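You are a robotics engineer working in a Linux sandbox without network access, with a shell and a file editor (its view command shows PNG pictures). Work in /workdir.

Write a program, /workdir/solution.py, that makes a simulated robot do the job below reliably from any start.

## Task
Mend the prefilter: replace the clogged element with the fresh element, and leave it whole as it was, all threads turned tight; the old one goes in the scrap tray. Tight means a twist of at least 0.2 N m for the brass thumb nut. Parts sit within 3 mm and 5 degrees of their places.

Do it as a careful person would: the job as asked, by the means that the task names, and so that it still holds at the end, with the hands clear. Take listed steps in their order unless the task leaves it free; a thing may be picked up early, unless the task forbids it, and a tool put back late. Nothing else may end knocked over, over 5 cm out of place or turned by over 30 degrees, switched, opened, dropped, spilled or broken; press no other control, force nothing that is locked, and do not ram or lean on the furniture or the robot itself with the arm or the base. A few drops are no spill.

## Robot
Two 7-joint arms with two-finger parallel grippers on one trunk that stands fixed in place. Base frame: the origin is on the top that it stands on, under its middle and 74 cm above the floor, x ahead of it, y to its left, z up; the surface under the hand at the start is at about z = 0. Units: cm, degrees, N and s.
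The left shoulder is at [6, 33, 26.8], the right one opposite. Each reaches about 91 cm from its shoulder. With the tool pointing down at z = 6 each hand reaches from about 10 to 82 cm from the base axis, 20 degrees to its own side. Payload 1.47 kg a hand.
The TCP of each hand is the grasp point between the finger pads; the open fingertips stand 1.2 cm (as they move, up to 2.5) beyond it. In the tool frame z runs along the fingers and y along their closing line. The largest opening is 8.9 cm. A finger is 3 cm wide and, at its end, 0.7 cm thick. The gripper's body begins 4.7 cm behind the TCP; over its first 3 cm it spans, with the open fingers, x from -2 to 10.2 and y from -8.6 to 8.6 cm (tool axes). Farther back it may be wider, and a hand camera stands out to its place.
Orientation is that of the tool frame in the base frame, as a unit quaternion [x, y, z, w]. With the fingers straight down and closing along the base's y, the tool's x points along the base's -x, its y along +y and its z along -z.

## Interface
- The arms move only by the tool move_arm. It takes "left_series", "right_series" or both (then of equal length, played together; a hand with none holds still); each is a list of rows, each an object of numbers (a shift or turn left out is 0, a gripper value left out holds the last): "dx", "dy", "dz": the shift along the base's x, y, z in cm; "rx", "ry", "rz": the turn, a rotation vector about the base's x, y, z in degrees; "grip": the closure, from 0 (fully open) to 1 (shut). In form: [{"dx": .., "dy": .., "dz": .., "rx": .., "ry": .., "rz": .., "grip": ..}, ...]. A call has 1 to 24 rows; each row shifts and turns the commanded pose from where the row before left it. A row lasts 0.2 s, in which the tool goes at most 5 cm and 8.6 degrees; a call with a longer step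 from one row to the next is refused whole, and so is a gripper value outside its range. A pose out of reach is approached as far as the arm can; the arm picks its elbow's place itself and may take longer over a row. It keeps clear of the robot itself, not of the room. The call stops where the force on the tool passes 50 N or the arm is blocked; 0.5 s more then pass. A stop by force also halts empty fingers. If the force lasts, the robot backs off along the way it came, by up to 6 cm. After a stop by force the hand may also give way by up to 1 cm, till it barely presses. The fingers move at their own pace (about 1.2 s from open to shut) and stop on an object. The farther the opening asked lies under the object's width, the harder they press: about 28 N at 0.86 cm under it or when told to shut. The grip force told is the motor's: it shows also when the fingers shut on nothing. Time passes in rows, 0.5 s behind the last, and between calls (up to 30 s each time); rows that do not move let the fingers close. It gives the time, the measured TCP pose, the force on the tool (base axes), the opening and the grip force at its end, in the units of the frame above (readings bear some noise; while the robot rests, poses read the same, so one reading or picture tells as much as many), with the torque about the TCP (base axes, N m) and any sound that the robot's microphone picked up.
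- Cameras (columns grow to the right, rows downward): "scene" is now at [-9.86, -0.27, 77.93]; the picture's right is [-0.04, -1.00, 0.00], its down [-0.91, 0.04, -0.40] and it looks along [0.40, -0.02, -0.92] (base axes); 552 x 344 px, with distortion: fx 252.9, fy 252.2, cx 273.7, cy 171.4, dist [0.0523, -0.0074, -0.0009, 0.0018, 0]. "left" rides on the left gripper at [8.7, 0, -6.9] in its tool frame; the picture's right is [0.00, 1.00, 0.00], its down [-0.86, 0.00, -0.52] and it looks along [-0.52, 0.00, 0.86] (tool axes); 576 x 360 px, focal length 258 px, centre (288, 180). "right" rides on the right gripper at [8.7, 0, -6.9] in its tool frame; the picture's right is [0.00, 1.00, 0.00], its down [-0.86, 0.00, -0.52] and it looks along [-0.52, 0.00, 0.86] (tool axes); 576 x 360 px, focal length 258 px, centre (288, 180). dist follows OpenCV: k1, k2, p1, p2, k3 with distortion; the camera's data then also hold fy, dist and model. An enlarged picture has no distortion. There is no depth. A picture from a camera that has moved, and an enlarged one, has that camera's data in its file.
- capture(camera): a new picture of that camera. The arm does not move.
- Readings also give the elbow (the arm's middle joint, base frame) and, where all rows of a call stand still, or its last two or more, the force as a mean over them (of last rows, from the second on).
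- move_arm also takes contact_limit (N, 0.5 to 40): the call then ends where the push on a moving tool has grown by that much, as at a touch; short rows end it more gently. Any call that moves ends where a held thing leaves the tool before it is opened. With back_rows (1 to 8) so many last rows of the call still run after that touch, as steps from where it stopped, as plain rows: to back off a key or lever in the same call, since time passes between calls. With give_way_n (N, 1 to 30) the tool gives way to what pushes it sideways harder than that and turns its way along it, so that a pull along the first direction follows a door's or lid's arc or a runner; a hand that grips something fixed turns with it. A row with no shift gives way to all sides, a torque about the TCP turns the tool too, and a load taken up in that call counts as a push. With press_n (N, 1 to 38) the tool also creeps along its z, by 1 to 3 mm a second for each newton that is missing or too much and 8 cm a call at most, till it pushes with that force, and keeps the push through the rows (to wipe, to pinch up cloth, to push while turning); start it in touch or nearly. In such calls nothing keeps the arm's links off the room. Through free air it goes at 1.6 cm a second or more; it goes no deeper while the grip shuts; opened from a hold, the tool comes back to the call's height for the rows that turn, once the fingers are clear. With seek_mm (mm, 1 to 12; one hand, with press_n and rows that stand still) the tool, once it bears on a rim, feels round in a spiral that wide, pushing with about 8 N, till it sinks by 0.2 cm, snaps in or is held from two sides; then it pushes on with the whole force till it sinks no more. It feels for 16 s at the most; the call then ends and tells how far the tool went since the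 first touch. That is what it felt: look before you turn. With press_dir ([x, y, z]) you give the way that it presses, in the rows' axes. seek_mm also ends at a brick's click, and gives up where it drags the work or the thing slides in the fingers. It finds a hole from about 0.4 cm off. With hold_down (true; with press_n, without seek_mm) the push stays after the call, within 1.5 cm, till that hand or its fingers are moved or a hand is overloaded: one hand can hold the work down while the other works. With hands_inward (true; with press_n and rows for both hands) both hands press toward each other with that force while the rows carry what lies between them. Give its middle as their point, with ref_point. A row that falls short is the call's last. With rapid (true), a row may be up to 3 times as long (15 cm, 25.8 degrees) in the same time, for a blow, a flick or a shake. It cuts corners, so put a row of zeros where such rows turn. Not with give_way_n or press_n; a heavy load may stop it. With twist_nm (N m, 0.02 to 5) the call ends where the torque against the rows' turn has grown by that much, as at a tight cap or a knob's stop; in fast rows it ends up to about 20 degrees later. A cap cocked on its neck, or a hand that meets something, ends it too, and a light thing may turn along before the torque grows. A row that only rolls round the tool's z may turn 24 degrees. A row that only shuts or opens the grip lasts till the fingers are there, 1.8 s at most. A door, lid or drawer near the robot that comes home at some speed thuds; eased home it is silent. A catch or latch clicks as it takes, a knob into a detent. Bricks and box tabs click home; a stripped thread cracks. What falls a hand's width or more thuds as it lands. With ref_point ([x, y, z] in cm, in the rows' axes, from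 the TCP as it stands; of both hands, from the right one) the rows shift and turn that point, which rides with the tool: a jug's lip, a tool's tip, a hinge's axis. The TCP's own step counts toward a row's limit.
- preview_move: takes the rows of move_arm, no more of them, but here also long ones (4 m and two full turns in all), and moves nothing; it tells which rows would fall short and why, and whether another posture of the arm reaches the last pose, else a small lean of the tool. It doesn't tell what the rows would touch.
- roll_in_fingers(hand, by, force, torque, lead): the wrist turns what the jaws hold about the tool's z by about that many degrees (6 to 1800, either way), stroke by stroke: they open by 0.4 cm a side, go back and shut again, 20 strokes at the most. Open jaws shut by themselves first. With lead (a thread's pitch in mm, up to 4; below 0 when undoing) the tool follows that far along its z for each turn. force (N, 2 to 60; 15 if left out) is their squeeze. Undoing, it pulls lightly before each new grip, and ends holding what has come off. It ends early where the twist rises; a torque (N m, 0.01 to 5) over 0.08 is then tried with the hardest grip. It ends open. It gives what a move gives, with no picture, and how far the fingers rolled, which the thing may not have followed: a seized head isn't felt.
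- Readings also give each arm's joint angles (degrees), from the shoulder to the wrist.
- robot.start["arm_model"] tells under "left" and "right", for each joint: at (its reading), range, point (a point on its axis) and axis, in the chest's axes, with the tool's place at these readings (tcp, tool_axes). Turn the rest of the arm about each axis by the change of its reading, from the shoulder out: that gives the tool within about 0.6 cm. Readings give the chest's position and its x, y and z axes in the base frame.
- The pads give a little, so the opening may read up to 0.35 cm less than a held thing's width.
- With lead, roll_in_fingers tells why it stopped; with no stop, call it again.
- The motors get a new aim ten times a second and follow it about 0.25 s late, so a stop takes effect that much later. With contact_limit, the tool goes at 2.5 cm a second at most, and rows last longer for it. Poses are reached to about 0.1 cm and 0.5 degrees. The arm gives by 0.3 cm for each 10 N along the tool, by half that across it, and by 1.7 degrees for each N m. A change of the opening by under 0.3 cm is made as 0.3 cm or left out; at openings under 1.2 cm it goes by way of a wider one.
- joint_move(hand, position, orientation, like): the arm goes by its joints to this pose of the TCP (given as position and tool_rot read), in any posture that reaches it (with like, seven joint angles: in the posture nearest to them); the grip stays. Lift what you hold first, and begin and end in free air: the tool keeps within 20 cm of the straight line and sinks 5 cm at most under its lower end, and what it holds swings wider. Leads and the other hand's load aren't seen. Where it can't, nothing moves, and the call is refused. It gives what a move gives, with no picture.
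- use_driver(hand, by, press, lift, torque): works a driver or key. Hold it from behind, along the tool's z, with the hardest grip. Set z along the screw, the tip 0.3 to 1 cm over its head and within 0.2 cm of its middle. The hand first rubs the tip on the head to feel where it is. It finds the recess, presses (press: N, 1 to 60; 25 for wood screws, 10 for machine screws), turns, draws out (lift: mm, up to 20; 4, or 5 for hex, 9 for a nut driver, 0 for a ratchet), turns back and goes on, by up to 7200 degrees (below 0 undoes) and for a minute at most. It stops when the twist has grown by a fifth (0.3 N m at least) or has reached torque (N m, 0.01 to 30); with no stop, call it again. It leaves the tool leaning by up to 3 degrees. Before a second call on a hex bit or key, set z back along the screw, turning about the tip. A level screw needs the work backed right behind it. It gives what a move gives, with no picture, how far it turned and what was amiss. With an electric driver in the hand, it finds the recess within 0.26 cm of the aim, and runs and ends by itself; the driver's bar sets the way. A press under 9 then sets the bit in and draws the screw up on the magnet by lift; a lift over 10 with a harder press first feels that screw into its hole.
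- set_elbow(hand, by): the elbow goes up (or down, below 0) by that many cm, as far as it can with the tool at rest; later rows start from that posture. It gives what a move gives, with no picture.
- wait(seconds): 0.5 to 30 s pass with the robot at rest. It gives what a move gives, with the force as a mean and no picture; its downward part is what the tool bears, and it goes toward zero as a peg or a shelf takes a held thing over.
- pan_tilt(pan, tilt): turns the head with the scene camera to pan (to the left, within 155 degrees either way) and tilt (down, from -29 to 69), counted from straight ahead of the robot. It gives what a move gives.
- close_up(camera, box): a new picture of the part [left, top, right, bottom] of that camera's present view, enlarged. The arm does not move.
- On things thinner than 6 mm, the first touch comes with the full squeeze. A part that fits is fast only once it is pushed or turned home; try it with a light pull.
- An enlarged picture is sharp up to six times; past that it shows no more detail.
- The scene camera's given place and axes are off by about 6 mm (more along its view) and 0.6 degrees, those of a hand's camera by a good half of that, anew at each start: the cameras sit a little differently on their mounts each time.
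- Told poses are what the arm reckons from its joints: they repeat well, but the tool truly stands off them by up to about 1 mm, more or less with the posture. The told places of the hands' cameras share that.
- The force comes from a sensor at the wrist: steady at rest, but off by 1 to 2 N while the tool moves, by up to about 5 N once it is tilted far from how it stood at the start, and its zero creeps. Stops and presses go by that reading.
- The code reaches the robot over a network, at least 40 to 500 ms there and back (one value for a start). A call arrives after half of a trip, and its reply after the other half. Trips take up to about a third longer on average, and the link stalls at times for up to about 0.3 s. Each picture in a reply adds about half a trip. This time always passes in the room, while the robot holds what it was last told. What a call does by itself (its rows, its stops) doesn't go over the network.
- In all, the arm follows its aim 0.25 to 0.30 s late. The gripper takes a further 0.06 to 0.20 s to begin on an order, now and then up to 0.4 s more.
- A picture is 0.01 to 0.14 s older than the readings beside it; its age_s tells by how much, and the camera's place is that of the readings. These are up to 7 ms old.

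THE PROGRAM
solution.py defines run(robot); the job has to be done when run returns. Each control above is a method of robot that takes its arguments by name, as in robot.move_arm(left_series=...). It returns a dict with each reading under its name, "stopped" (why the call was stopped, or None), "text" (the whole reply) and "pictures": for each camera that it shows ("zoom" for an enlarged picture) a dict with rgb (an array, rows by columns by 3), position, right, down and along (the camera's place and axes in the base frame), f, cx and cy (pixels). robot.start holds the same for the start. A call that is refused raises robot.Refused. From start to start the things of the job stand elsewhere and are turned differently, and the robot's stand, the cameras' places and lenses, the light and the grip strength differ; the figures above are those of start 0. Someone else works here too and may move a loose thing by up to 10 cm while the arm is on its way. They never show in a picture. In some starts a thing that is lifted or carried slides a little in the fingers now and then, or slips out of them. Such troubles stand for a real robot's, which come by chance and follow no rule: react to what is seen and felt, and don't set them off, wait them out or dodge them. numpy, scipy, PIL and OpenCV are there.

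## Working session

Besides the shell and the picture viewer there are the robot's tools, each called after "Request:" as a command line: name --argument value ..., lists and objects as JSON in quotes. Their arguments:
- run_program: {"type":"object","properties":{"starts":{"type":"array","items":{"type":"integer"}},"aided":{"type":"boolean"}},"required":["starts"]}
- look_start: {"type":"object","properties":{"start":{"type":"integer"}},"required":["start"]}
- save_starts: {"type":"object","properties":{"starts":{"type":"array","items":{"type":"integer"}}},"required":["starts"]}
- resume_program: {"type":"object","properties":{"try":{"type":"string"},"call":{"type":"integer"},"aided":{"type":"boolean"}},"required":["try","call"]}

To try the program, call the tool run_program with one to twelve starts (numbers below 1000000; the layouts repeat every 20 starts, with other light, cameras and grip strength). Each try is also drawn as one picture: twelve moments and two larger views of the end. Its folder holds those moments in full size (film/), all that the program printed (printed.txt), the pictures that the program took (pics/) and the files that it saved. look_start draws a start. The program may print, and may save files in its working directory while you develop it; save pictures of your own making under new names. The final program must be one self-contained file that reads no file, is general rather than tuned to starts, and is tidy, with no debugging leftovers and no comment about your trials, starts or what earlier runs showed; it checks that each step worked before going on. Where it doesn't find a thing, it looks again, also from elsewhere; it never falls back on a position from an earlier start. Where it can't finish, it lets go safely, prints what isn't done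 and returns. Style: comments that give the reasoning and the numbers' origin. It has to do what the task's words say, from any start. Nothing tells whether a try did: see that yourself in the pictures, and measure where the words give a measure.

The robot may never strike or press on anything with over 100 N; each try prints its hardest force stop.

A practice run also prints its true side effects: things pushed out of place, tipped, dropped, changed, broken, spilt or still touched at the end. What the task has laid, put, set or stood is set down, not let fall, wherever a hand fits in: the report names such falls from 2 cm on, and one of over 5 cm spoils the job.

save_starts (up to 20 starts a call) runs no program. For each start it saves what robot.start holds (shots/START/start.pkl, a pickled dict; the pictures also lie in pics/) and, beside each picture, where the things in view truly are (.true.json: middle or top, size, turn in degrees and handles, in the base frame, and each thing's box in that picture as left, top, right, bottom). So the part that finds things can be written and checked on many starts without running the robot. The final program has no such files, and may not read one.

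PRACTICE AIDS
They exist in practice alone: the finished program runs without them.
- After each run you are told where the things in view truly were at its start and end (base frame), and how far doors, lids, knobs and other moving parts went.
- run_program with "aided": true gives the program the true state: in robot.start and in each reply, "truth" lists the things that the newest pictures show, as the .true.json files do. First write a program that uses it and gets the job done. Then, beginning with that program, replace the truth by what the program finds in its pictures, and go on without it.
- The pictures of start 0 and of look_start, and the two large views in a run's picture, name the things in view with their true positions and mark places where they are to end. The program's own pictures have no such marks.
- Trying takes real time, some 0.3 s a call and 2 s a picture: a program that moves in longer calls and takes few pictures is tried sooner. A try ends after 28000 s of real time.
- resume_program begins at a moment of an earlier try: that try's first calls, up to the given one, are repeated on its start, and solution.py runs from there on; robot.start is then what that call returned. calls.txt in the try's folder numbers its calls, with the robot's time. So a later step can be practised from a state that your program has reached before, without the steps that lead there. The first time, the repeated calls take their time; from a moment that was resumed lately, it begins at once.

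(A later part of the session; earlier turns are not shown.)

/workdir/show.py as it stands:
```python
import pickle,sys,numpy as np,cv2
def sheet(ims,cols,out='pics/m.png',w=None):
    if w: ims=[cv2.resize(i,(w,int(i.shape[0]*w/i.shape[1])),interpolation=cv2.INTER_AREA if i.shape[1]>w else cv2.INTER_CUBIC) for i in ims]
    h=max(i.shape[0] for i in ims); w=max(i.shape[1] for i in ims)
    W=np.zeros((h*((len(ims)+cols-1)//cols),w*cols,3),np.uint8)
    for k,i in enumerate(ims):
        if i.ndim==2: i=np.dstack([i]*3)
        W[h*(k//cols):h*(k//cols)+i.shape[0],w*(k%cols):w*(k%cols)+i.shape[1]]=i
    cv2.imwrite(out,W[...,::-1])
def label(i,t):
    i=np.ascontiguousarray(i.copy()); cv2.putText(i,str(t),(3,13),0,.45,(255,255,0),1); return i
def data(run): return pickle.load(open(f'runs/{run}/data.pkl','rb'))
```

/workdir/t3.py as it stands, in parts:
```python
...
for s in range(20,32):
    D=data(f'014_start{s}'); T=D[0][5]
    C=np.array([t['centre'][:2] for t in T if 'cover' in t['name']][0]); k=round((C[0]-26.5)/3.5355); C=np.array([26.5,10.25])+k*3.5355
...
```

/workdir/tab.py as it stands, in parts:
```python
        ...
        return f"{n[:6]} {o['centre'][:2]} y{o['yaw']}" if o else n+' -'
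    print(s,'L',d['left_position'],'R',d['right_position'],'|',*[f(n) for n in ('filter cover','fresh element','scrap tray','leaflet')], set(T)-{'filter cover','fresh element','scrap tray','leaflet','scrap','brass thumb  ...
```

View /workdir/pics/m.png

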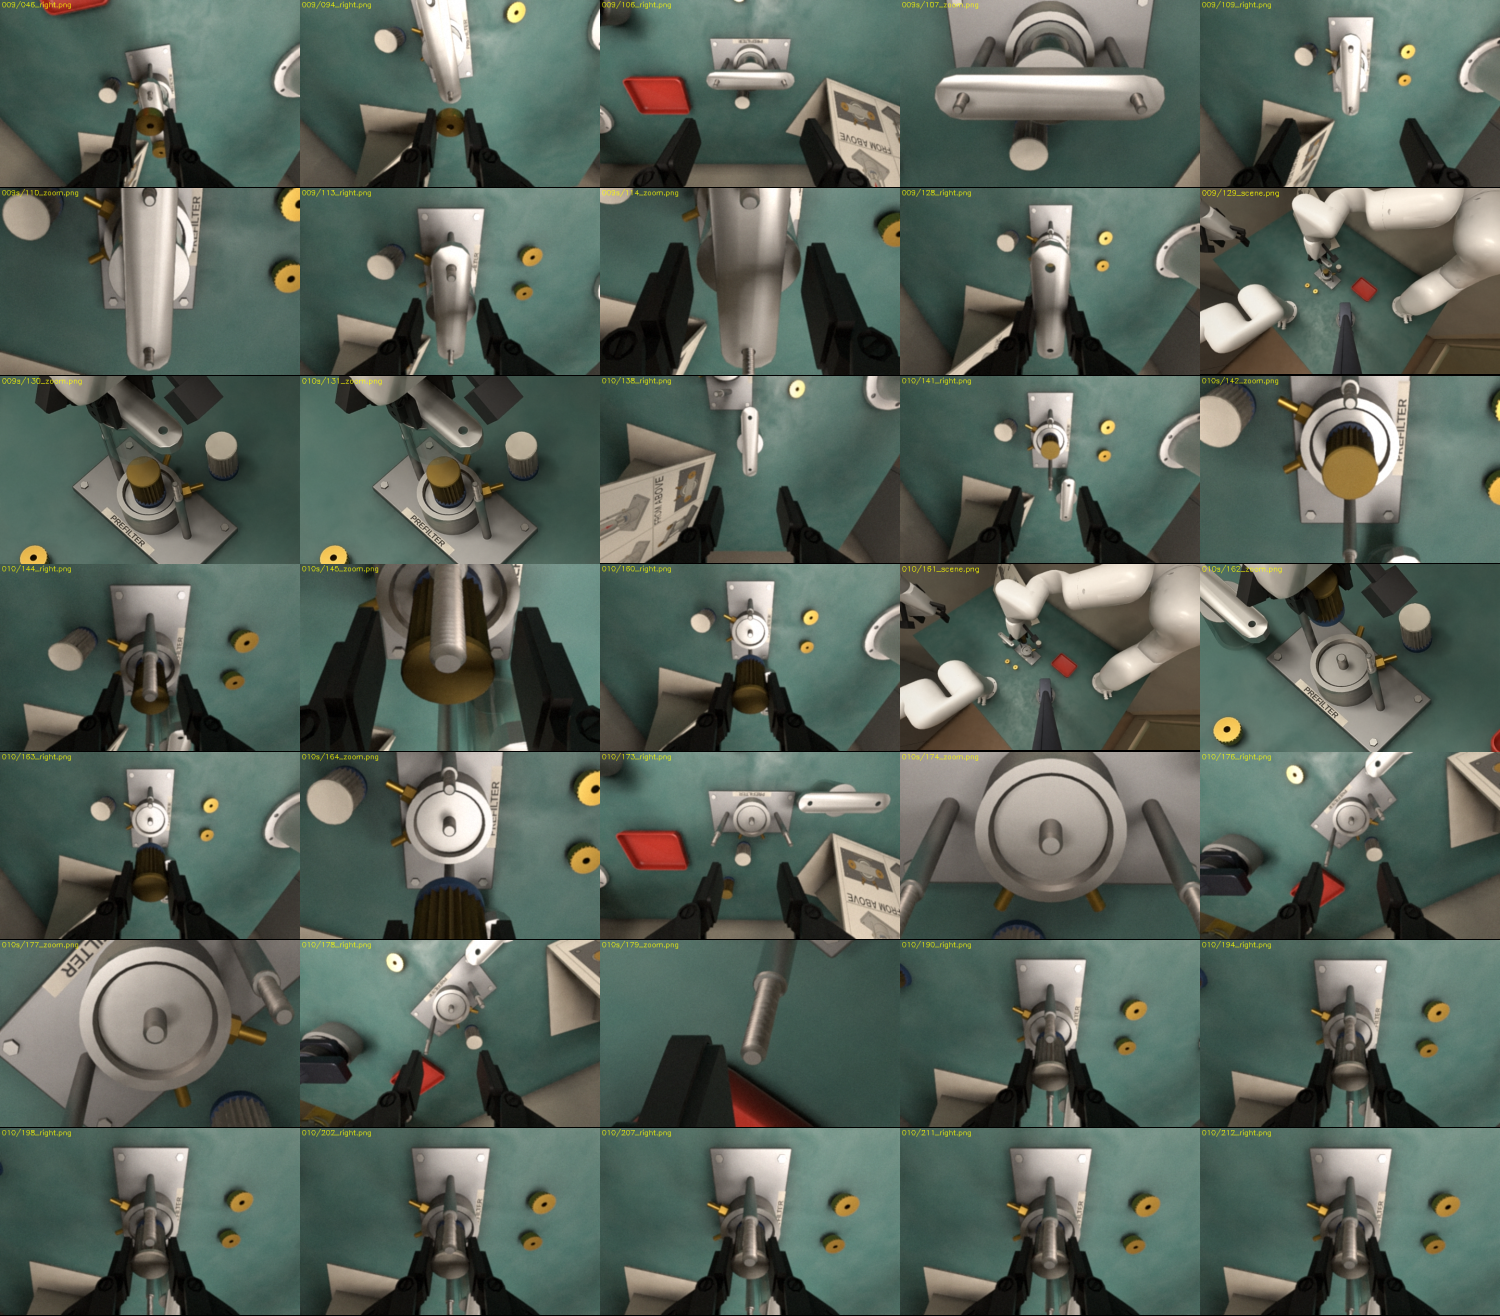

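```bash
cd /workdir; cat > dev/a_head.py <<'EOF'
import math
from typing import NamedTuple

import cv2
import numpy as np
from scipy.optimize import least_squares
from scipy.spatial.transform import Rotation

OPEN = 8.88
SHOULDER = {"left": np.array([6.0, 33.0]), "right": np.array([6.0, -33.0])}
DOWN = Rotation.from_quat([0, 1, 0, 0])
WRIST_RANGE = 105.0
STROKE = 161.0

STUD_SPAN = 9.6
STUD_TOP = 12.8
BAR_TOP = 11.4
SOCKET_FLOOR = 4.0
HOLE_RADIUS = 0.34
PITCH = 0.1
TRAY_HALF = (6.5, 5.0)
TRAY_RIM = 2.2
TRAY_FLOOR = 0.4


class Kind(NamedTuple):
    height: float
    radius: float
    half_length: float
    above: float
    squeeze: float


NUT = Kind(1.8, 1.29, 0.0, 1.2, 0.0)
COVER = Kind(7.4, 1.4, 5.0, 1.3, 0.0)
ELEMENT = Kind(5.0, 1.58, 0.0, 0.6, 2.6)
NUT_TOP = BAR_TOP + NUT.height


class Trouble(Exception):
    """A step did not go as planned."""


def wrap(angle):
    return (angle + 180.0) % 360.0 - 180.0


def unit(angle):
    return np.array([math.cos(math.radians(angle)), math.sin(math.radians(angle))])


def bearing(vector):
    return math.degrees(math.atan2(vector[1], vector[0]))


def apart(a, b):
    return math.hypot(a[0] - b[0], a[1] - b[1])


def at(xy, z):
    return np.array([xy[0], xy[1], z], float)


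def attitude(phi, lean=0.0):
    return Rotation.from_euler("yz", [lean, phi - 180.0], degrees=True) * DOWN


def closure(opening):
    return float(np.clip(1.0 - opening / OPEN, 0.0, 1.0))


EOF
cat > dev/b_arm.py <<'EOF'
class Hand:
    def __init__(self, robot, side):
        self.robot, self.side, self.now = robot, side, robot.start
        self.aim, self.aim_rot = self.pos, self.rot

    def read(self, key):
        return np.array(self.now[f"{self.side}_{key}"], float)

    pos = property(lambda self: self.read("position"))
    rot = property(lambda self: Rotation.from_quat(self.read("tool_rot")))
    force = property(lambda self: self.read("wrist_force"))
    width = property(lambda self: float(self.read("gripper_width")))
    joints = property(lambda self: self.read("joint angles"))

    def outward(self, xy):
        return bearing(np.asarray(xy)[:2] - SHOULDER[self.side])

    @property
    def phi(self):
        roll = self.joints[6] * (1 if self.side == "left" else -1)
        rough = self.outward(self.pos) + roll
        return rough + wrap(bearing(self.aim_rot.apply([0, 1, 0])) + 90.0 - rough)

    @property
    def lean(self):
        return math.degrees(math.asin(np.clip(self.aim_rot.apply([1, 0, 0])[2], -1, 1)))

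    def call(self, name, **args):
        self.now = getattr(self.robot, name)(**args)
        return self.now

    def play(self, rows, **options):
        for first in range(0, len(rows), 24):
            part = rows[first:first + 24]
            self.call("move_arm", **{f"{self.side}_series": part}, **options)
            for row in part:
                self.aim = self.aim + [row.get(k, 0.0) for k in ("dx", "dy", "dz")]
                turn = [row.get(k, 0.0) for k in ("rx", "ry", "rz")]
                self.aim_rot = Rotation.from_rotvec(turn, degrees=True) * self.aim_rot
            self.resync()
            if self.now["stopped"]:
                break
        return self.now["stopped"]

    def resync(self):
        give = 0.08 + 0.035 * np.linalg.norm(self.force) * (not self.now["stopped"])
        self.aim = np.clip(self.aim, self.pos - give, self.pos + give)
        off = (self.aim_rot * self.rot.inv()).as_rotvec(degrees=True)
        off = np.where(abs(off) > 1.0, 0.0, np.clip(off, -0.4, 0.4))
        self.aim_rot = Rotation.from_rotvec(off, degrees=True) * self.rot

    def rows(self, waypoints, step=4.0):
        rows, start, last = [], (self.aim, self.phi, self.lean), self.aim_rot
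        for goal in waypoints:
            shift, dphi, dlean = (b - a for a, b in zip(start, goal))
            count = max(1, math.ceil(np.linalg.norm(shift) / step), math.ceil(math.hypot(dphi, dlean) / 7.5))
            for k in range(1, count + 1):
                rot = attitude(start[1] + dphi * k / count, start[2] + dlean * k / count)
                rows.append(as_row(shift / count, rot * last.inv()))
                last = rot
            start = goal
        return rows

    def move(self, pos=None, phi=None, lean=0.0, step=4.0, opening=None, **options):
        pos = self.aim.copy() if pos is None else np.asarray(pos, float)
        rows = self.rows([(pos, self.phi if phi is None else phi, lean)], step)
        if opening is not None:
            rows[0]["grip"] = closure(opening)
        stopped = self.play(rows, **options)
        if stopped or np.linalg.norm(self.pos - pos) > 0.6:
            raise Trouble(stopped or "a pose is out of reach")

    def settle(self, pos, phi):
        for _ in range(4):
            shift, turn = pos - self.pos, attitude(phi) * self.rot.inv()
            if apart(pos, self.pos) < 0.025 and math.degrees(turn.magnitude()) < 0.2:
                return
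            self.play([as_row(shift, turn)])

    def feel_to(self, z, limit=4.0, step=0.2):
        count = max(1, math.ceil(abs(z - self.aim[2]) / step))
        return self.play([{"dz": float(z - self.aim[2]) / count}] * count, contact_limit=limit)

    def grip(self, opening):
        self.play([{"grip": closure(opening)}])

    def reaches(self, waypoints):
        rows = self.rows(waypoints, 4.0)
        if len(rows) > 24:
            rows = [as_row(b[0] - a[0], attitude(*b[1:]) * attitude(*a[1:]).inv())
                    for a, b in zip([(self.aim, self.phi, self.lean)] + waypoints, waypoints)]
        return "every row is in reach" in self.robot.preview_move(**{f"{self.side}_series": rows})["text"]

    def upright_posture(self, pos, phi):
        upper, fore = 29.77, 35.2
        out, up = np.linalg.norm(pos[:2] - SHOULDER[self.side]) - 7.6, pos[2] - 2.1
        span, line = math.hypot(out, up), math.degrees(math.atan2(out, up))
        corner = lambda a, b: math.degrees(math.acos(np.clip((a * a + span * span - b * b) / (2 * a * span), -1, 1)))
        shoulder = line - corner(upper, fore) - 10.16
        elbow = line + corner(fore, upper) + 12.7 - shoulder
        mirror = -1 if self.side == "left" else 1
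        azimuth = self.outward(pos)
        return [mirror * azimuth, shoulder, 0.0, elbow, 0.0, 180 - shoulder - elbow, mirror * wrap(azimuth - phi)]

    def repose(self, pos, phi):
        pos = np.asarray(pos, float)
        self.call("joint_move", hand=self.side, position=pos.tolist(),
                  orientation=attitude(phi).as_quat().tolist(), like=self.upright_posture(pos, phi))
        self.aim, self.aim_rot = pos, attitude(phi)
        self.resync()


def as_row(shift, turn):
    values = [*shift, *turn.as_rotvec(degrees=True)]
    return dict(zip(("dx", "dy", "dz", "rx", "ry", "rz"), map(float, values)))


EOF
python3 - <<'EOF'
exec(open('/workdir/dev/a_head.py').read())
print(attitude(0,20).apply([1,0,0]), attitude(0,20).apply([0,0,1]), attitude(90,0).apply([1,0,0]))
EOF
```

```text
[9.39692621e-01 1.15079156e-16 3.42020143e-01] [ 3.42020143e-01  4.18853874e-17 -9.39692621e-01] [-2.22044605e-16  1.00000000e+00  0.00000000e+00]
```

```bash
cd /workdir; cat > dev/c_see.py <<'EOF'
class View:
    """One picture with the camera that took it."""

    def __init__(self, picture):
        self.rgb = np.asarray(picture["rgb"], np.float32)
        self.origin = np.array(picture["position"], float)
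        self.axes = np.array([picture[k] for k in ("right", "down", "along")], float)
        self.focus = np.array([picture["f"], picture.get("fy") or picture["f"]])
        self.centre = np.array([picture["cx"], picture["cy"]])
        self.dist = picture.get("dist")

    def moved(self, shift, turn=Rotation.identity()):
        view = copy.copy(self)
        view.origin, view.axes = self.origin + shift, turn.apply(self.axes)
        return view

    def pixels(self, points):
        local = (np.asarray(points, float) - self.origin) @ self.axes.T
        depth = np.maximum(local[..., 2], 1e-3)
        x, y = local[..., 0] / depth, local[..., 1] / depth
        if self.dist is not None:
            k1, k2, p1, p2, k3 = self.dist
            r2 = np.minimum(x * x + y * y, 3.0)
            gain = 1 + r2 * (k1 + r2 * (k2 + r2 * k3))
            x, y = (x * gain + 2 * p1 * x * y + p2 * (r2 + 2 * x * x),
                    y * gain + 2 * p2 * x * y + p1 * (r2 + 2 * y * y))
        return np.stack([x, y], -1) * self.focus + self.centre

    def shows(self, points, margin=0):
        uv = self.pixels(points)
        return ((uv >= margin) & (uv <= np.array(self.rgb.shape[1::-1]) - 1 - margin)).all(-1)

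    def colours(self, points):
        uv = self.pixels(points).astype(np.float32)
        return cv2.remap(self.rgb, uv[..., 0], uv[..., 1], cv2.INTER_LINEAR, borderMode=cv2.BORDER_REPLICATE)

    def plan(self, xy, z, half, cell):
        steps = np.arange(-half, half + cell / 2, cell)
        x, y = np.meshgrid(xy[0] + steps, xy[1] + steps, indexing="ij")
        points = np.stack([x, y, np.full_like(x, z)], -1)
        return points, self.colours(points)

    def cast(self, points, z):
        """Where the lines of sight through these points meet the level z."""
        ray = np.asarray(points, float) - self.origin
        return (self.origin + ray * (z - self.origin[2]) / ray[..., 2:])[..., :2]


def circle(xy, z, radii, count):
    """Points on concentric level circles, as an array of angles by radii by 3."""
    turn = np.linspace(0, 2 * np.pi, count, endpoint=False)[:, None]
    radii = np.atleast_1d(radii)[None]
    x, y = xy[0] + radii * np.cos(turn), xy[1] + radii * np.sin(turn)
    return np.stack([x, y, np.full_like(x, z)], -1)


def tints(colours):
    """Green over red and blue over green, as logarithms: they hardly change with the light."""
    log = np.log(np.asarray(colours) + 8.0)
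    return log[..., 1] - log[..., 0], log[..., 2] - log[..., 1]


class Edges:
    """How clearly a plan view shows an edge of each direction."""

    def __init__(self, view, xy, z, half, cell):
        self.points, colours = view.plan(xy, z, half, cell)
        self.cell, self.known = cell, {}
        light = cv2.GaussianBlur(np.log(colours + 20.0), (0, 0), 0.9)
        gx, gy = np.gradient(light, axis=(0, 1))
        seen = view.shows(self.points)
        self.moments = [(a * b).sum(-1) * seen for a, b in ((gx, gx), (gy, gy), (gx, gy))]

    def facing(self, angle):
        angle = round(angle) % 180
        if angle not in self.known:
            xx, yy, cross = self.moments
            c, s = unit(angle).astype(np.float32)
            across = xx * c * c + yy * s * s + 2 * cross * c * s
            edge = np.sqrt(np.maximum(across, 0)) - 1.5 * np.sqrt(np.maximum(xx + yy - across, 0))
            edge = np.maximum(edge, 0)
            self.known[angle] = edge / (edge + 0.04)
        return self.known[angle]

    def match(self, outline, most):
        """Best places for an outline of (offset, normal) pairs, as (share of it seen, xy)."""
        votes = 0
        for offset, normal in outline:
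            shift = np.float32([[1, 0, -offset[1] / self.cell], [0, 1, -offset[0] / self.cell]])
            votes += cv2.warpAffine(self.facing(normal), shift, self.points.shape[1::-1]) / len(outline)
        peaks = np.argwhere((votes > 0.3) & (votes >= cv2.dilate(votes, np.ones((7, 7)))))
        peaks = sorted(map(tuple, peaks), key=lambda p: -votes[p])[:most]
        return [(float(votes[p]), self.points[p][:2]) for p in peaks]


def fit_disc(view, xy, z, radius):
    """Refine a disc on its rim; gives its middle, its radius and the share of the rim that agrees."""
    xy, size = np.array(xy, float), radius
    for window in (0.18, 0.08):
        radii = size * (1 + np.linspace(-window, window, 41))
        points = circle(xy, z, radii, 90)
        colours = cv2.GaussianBlur(view.colours(points), (0, 0), sigmaX=0.2 / window, sigmaY=0.6)
        slope = np.linalg.norm(np.gradient(colours, axis=1), axis=-1)
        crest = (slope[:, 1:-1] >= slope[:, :-2]) & (slope[:, 1:-1] > slope[:, 2:])
        crest &= slope[:, 1:-1] > 0.45 * slope.max(1, keepdims=True)
        index = crest.argmax(1) + 1
        good = crest.any(1) & (slope[np.arange(90), index] > 6 * window)
        if good.sum() < 20:
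            return xy, size, 0.0
        rim = points[np.arange(90), index, :2][good]
        misfit = lambda p: np.linalg.norm(rim - p[:2], axis=1) - p[2]
        fit = least_squares(misfit, [*xy, size], loss="cauchy", f_scale=0.015 * radius)
        xy, size = fit.x[:2], fit.x[2]
    return xy, size, float((abs(fit.fun) < 0.035 * radius).sum() / 90)


class Disc(NamedTuple):
    xy: np.ndarray
    radius: float
    share: float
    yellow: bool


def find_discs(view, xy, half, z, radius, share=0.6, tolerance=0.08):
    """Level discs of this radius at this height within `half` of xy, the nearest first."""
    edges = Edges(view, xy, z, half + 1.3 * radius, radius / 10)
    discs = []
    for _, guess in edges.match([(radius * unit(a), a) for a in range(0, 360, 10)], 8):
        middle, size, seen = fit_disc(view, guess, z, radius)
        face = np.median(view.colours(circle(middle, z, [0.5 * size, 0.7 * size], 24)).reshape(-1, 3), 0)
        new = all(apart(middle, d.xy) > radius for d in discs)
        if new and seen >= share and abs(size / radius - 1) < tolerance:
            discs.append(Disc(middle, size, seen, bool(tints(face)[1] < -0.35)))
    return sorted(discs, key=lambda d: apart(d.xy, xy))


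def find_bars(view, xy, half, z):
    """Outlines of the cover's bar at this height, as (share seen, xy, angle), the best first."""
    edges = Edges(view, xy, z, half + 7.0, 0.14)
    found = []
    for angle in range(0, 180, 4):
        along, across = unit(angle), unit(angle + 90)
        outline = [(s * along + side * COVER.radius * across, angle + 90) for s in range(-5, 6) for side in (-1, 1)]
        outline += [(end * (COVER.half_length * along + COVER.radius * unit(angle + a)), angle + a)
                    for end in (-1, 1) for a in range(-60, 61, 20)]
        found += [(seen, middle, angle) for seen, middle in edges.match(outline, 1)]
    return sorted(found, key=lambda f: -f[0])


def find_tray(view, xy, half):
    """Middle and angle of the red patch, and whether it has the whole tray's size."""
    points, colours = view.plan(xy, TRAY_RIM - 0.2, half, 0.2)
    green, blue = tints(cv2.GaussianBlur(colours, (0, 0), 1.0))
    red = ((green < -0.5) & (blue > -0.4) & view.shows(points)).astype(np.uint8)
    count, labels, stats, _ = cv2.connectedComponentsWithStats(red)
    if count < 2 or stats[1:, cv2.CC_STAT_AREA].max() * 0.2 ** 2 < 15:
        return None
    patch = points[labels == 1 + stats[1:, cv2.CC_STAT_AREA].argmax()][:, :2]
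    middle, size, angle = cv2.minAreaRect(patch.astype(np.float32))
    whole = np.allclose(sorted(size, reverse=True), 2 * np.array(TRAY_HALF), atol=1.5)
    return np.array(middle), angle + 90 * (size[1] > size[0]), whole


class Eyes:
    """The head camera and the working hand's camera, with their mounting errors taken out."""

    def __init__(self, robot, hand):
        self.robot, self.hand = robot, hand
        self.mount, self.head_shift = np.zeros(6), np.zeros(3)

    def enlarged(self, camera, wide, point, reach):
        height, width = wide.rgb.shape[:2]
        half = np.clip(wide.focus[1] * reach / max((point - wide.origin) @ wide.axes[2], 1.0), height / 11.5, None)
        if half >= height / 2:
            return wide
        half = np.array([half * width / height, half])
        middle = np.clip(wide.pixels(point), half, [width, height] - half)
        box = [int(round(v)) for v in (*(middle - half), *(middle + half))]
        return View(self.robot.close_up(camera=camera, box=box)["pictures"]["zoom"])

    def remounted(self, view, rot, mount):
        return view.moved(rot.apply(mount[:3]), Rotation.from_rotvec(rot.apply(mount[3:]), degrees=True))

    def raw(self, point=None, reach=math.inf):
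        wide = View(self.robot.capture(camera=self.hand.side)["pictures"][self.hand.side])
        return wide if point is None else self.enlarged(self.hand.side, wide, point, reach)

    def look(self, point=None, reach=math.inf):
        return self.remounted(self.raw(point, reach), self.hand.rot, self.mount)

    def overview(self, point=None, reach=math.inf):
        wide = View(self.robot.capture(camera="scene")["pictures"]["scene"])
        return (wide if point is None else self.enlarged("scene", wide, point, reach)).moved(self.head_shift)

    def calibrate(self, sightings, studs):
        def misfit(p):
            errors = [p[4:] / 0.35]
            for index, view, rot, xy in sightings:
                true = self.remounted(view, rot, p[4:])
                ray = (at(xy, NUT_TOP) - view.origin) @ view.axes.T @ true.axes
                errors.append((true.cast(true.origin + ray, NUT_TOP) - p[2 * index:2 * index + 2]) / 0.02)
            return np.concatenate(errors)

        fit = least_squares(misfit, np.r_[studs[0], studs[1], self.mount], loss="soft_l1", f_scale=2.0)
        self.mount = fit.x[4:]
        return [fit.x[:2], fit.x[2:4]], 0.02 * float(np.median(abs(fit.fun[6:])))


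EOF
sed -i '1i import copy' dev/a_head.py
cat > dev/d_table.py <<'EOF'
class Block(NamedTuple):
    """An upright prism with a rounded rectangle for its plan."""
    xy: np.ndarray
    top: float
    radius: float = 0.0
    half: tuple = (0.0, 0.0)
    angle: float = 0.0

    def gap(self, points):
        offset = points[..., :2] - self.xy
        over = abs(np.stack([offset @ unit(self.angle), offset @ unit(self.angle + 90)], -1)) - self.half
        beside = np.linalg.norm(np.maximum(over, 0), axis=-1) + np.minimum(over.max(-1), 0) - self.radius
        return np.maximum(beside, 2 * (points[..., 2] - self.top))

    def outline(self):
        along, across = unit(self.angle), unit(self.angle + 90)
        return np.array([self.xy + a * self.half[0] * along + b * self.half[1] * across + self.radius * unit(turn)
                         for a in (-1, 0, 1) for b in (-1, 1) for turn in range(0, 360, 45)])


def hand_points(pos, phi, opening, lean=0.0):
    """Points on the hand's outside, in the base frame."""
    half = opening / 2
    rings = [(2.5, 1.3, half), (2.5, 1.3, half + 0.8), (0.5, 1.3, half + 1.0), (-1.5, 1.5, half + 2.6),
             (-3.2, 1.8, half + 4.0), (-4.7, 2.0, max(half + 4.2, 6.5)), (-7.7, 3.8, 4.5)]
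    points = [(a * x, b * y, z) for z, x, y in rings for a in (-1, 0, 1) for b in (-1, 1)]
    points += [(x, y, -4.7) for x in (-2, 0, 2, 4, 6, 8, 10.2) for y in (-2.5, 0, 2.5)]
    points += [(x, y, -4.7) for x in (-2, 2) for y in (-4.5, 4.5)] + [(-3.8, 0, -7.7), (11, 0, -8.5)]
    return pos + attitude(phi, lean).apply(points)


class Table:
    """What stands on the table, to keep the hand and its load clear of it."""

    CELL, MIDDLE, HALF = 0.5, np.array([28.0, 6.0]), 36.0

    def __init__(self):
        self.blocks = {"mast": Block(np.zeros(2), 80.0, 1.5, (2.5, 2.0)), "foot": Block(np.zeros(2), 3.0, 5.5),
                       "left": Block(SHOULDER["left"], 40.0, 7.0), "right": Block(SHOULDER["right"], 40.0, 7.0)}
        self.distance = None

    def map_the_rest(self, view):
        points, colours = view.plan(self.MIDDLE, 0.0, self.HALF, self.CELL)
        green = tints(cv2.GaussianBlur(colours, (0, 0), 0.8))[0]
        taken = (green < np.percentile(green, 75) - 0.19).astype(np.uint8)
        for block in self.blocks.values():
            shadow = np.vstack([view.cast([at(p, z) for p in block.outline()], 0.0) for z in (0, min(block.top, 25))])
            hull = cv2.convexHull(np.int32((shadow - points[0, 0, :2])[:, ::-1] / self.CELL + 0.5))
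            cv2.fillConvexPoly(taken, hull, 0)
            cv2.polylines(taken, [hull], True, 0, 5)
        taken = cv2.morphologyEx(taken, cv2.MORPH_OPEN, np.ones((3, 3), np.uint8))
        taken[[0, -1]], taken[:, [0, -1]] = 1, 1
        outside, inside = (cv2.distanceTransform(m, cv2.DIST_L2, 5) for m in (1 - taken, taken))
        self.distance = (outside - inside) * self.CELL

    def room(self, points, but=()):
        """The least gap between these points and anything but the things named."""
        cells = (points[:, :2] - self.MIDDLE + self.HALF) / self.CELL + 0.5
        rows, columns = np.clip(cells.astype(int), 0, len(self.distance) - 1).T
        gaps = [np.maximum(self.distance[rows, columns] + 0.3 * points[:, 2], points[:, 2] - 27.0)]
        gaps += [block.gap(points) for name, block in self.blocks.items() if name not in but]
        return float(np.min(gaps))


EOF
cat > t4.py <<'EOF'
for f in 'a_head b_arm c_see d_table'.split(): exec(open(f'dev/{f}.py').read())
from show import *
import time
np.set_printoptions(suppress=True,precision=2,linewidth=200)
ims=[]
for s in range(20,32):
    D=data(f'014_start{s}'); v=View(D[5][2]); w=View(D[0][2])
    nuts=[d for d in find_discs(v,(26,6),26,13.2,NUT.radius,0.5,0.15) if d.yellow]
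    el=[d for d in find_discs(v,(26,6),26,5,ELEMENT.radius) if not d.yellow]
    tr=find_tray(w,(26,0),30)
    tt=[t for t in D[0][5] if t['name']=='scrap tray'][0]
    print(s,[(d.xy,round(d.radius,2),round(d.share,2)) for d in nuts+el].__repr__().replace('array','').replace('np.float64',''),tr[0]-tt['centre'][:2],round(wrap(2*(tr[1]-tt['yaw']))/2),tr[2])
    T=Table(); C=(nuts[0].xy+nuts[1].xy)/2; a=bearing(nuts[0].xy-nuts[1].xy)
    T.blocks.update(plate=Block(C,3,0,(7.5,5),a),cover=Block(C,13.2,1.4,(5,0),a),bowl=Block(C,10,3.2),fresh=Block(el[0].xy,5,1.6),tray=Block(tr[0],2.2,0,TRAY_HALF,tr[1]))
    T.map_the_rest(w)
    P,c=w.plan(T.MIDDLE,0,T.HALF,T.CELL); c[T.distance<0]*=np.float32([1,.3,1])
    ims.append(c[::-1,::-1].astype('u1'))
sheet(ims,6,w=220)
EOF
time python3 t4.py
```

```text
20 [(([23.03,  7.17]), (1.32), 0.83), (([29.83, 14.02]), (1.27), 0.68), (([31.11,  3.33]), (1.61), 0.96)] [-0.25  0.25] 0 True
21 [(([23.9 ,  7.04]), (1.3), 0.77), (([30.62, 13.87]), (1.22), 0.69), (([26.1 , 10.84]), (1.47), 0.62), (([19.96, 19.52]), (1.59), 0.91)] [1.  0.3] 0 True
22 [(([21.85,  6.58]), (1.29), 0.83), (([28.68, 13.21]), (1.28), 0.71), (([15.94,  5.01]), (1.59), 0.97)] [-1.55  0.25] 0 True
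23 [(([23.61,  5.89]), (1.29), 0.8), (([30.36, 12.56]), (1.26), 0.77), (([32.64, -0.71]), (1.58), 0.89)] [ 0.5 -0.8] 0 True
24 [(([21.45,  7.45]), (1.29), 0.86), (([28.07, 14.21]), (1.21), 0.71), (([15.35,  1.49]), (1.59), 0.99)] [-1.75  0.85] 0 True
25 [(([30.01, 12.62]), (1.25), 0.52), (([31.28, 13.11]), (1.28), 0.77), (([38.14, 19.82]), (1.25), 0.6), (([36.36,  0.79]), (1.59), 0.92)] [ 0.95 -0.55] 0 True
26 [(([25.66, 10.27]), (1.32), 0.81), (([18.73,  3.36]), (1.33), 0.87), (([32.51, 13.09]), (1.58), 0.79)] [-1.17 -0.04] 0 True
27 [(([22.97,  6.1 ]), (1.3), 0.77), (([29.58, 12.87]), (1.2), 0.68), (([16.18,  8.63]), (1.6), 0.96)] [-0.05 -0.8 ] 0 True
28 [(([27.47,  9.69]), (1.3), 0.72), (([34.35, 16.46]), (1.24), 0.66), (([32.09, -1.92]), (1.63), 0.9)] [ 0.45 -0.75] 0 True
29 [(([22.79,  5.94]), (1.29), 0.8), (([29.49, 12.58]), (1.22), 0.72), (([25.63,  9.26]), (1.45), 0.71), (([26.93, -4.76]), (1.58), 0.91)] [-0.3 -0.6] 0 True
30 [(([29.19, 13.63]), (1.24), 0.6), (([30.52, 14.13]), (1.32), 0.79), (([37.36, 20.94]), (1.24), 0.78), (([33.11, 18.42]), (1.51), 0.63), (([11.38, 10.45]), (1.62), 0.97)] [0.1 0.2] 0 True
31 [(([23.26,  7.21]), (1.27), 0.89), (([29.94, 13.84]), (1.25), 0.77), (([15.13, 11.2 ]), (1.58), 0.96)] [0.2 1. ] 0 True
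real	0m2.840s
user	0m3.007s
sys	0m0.344s
```

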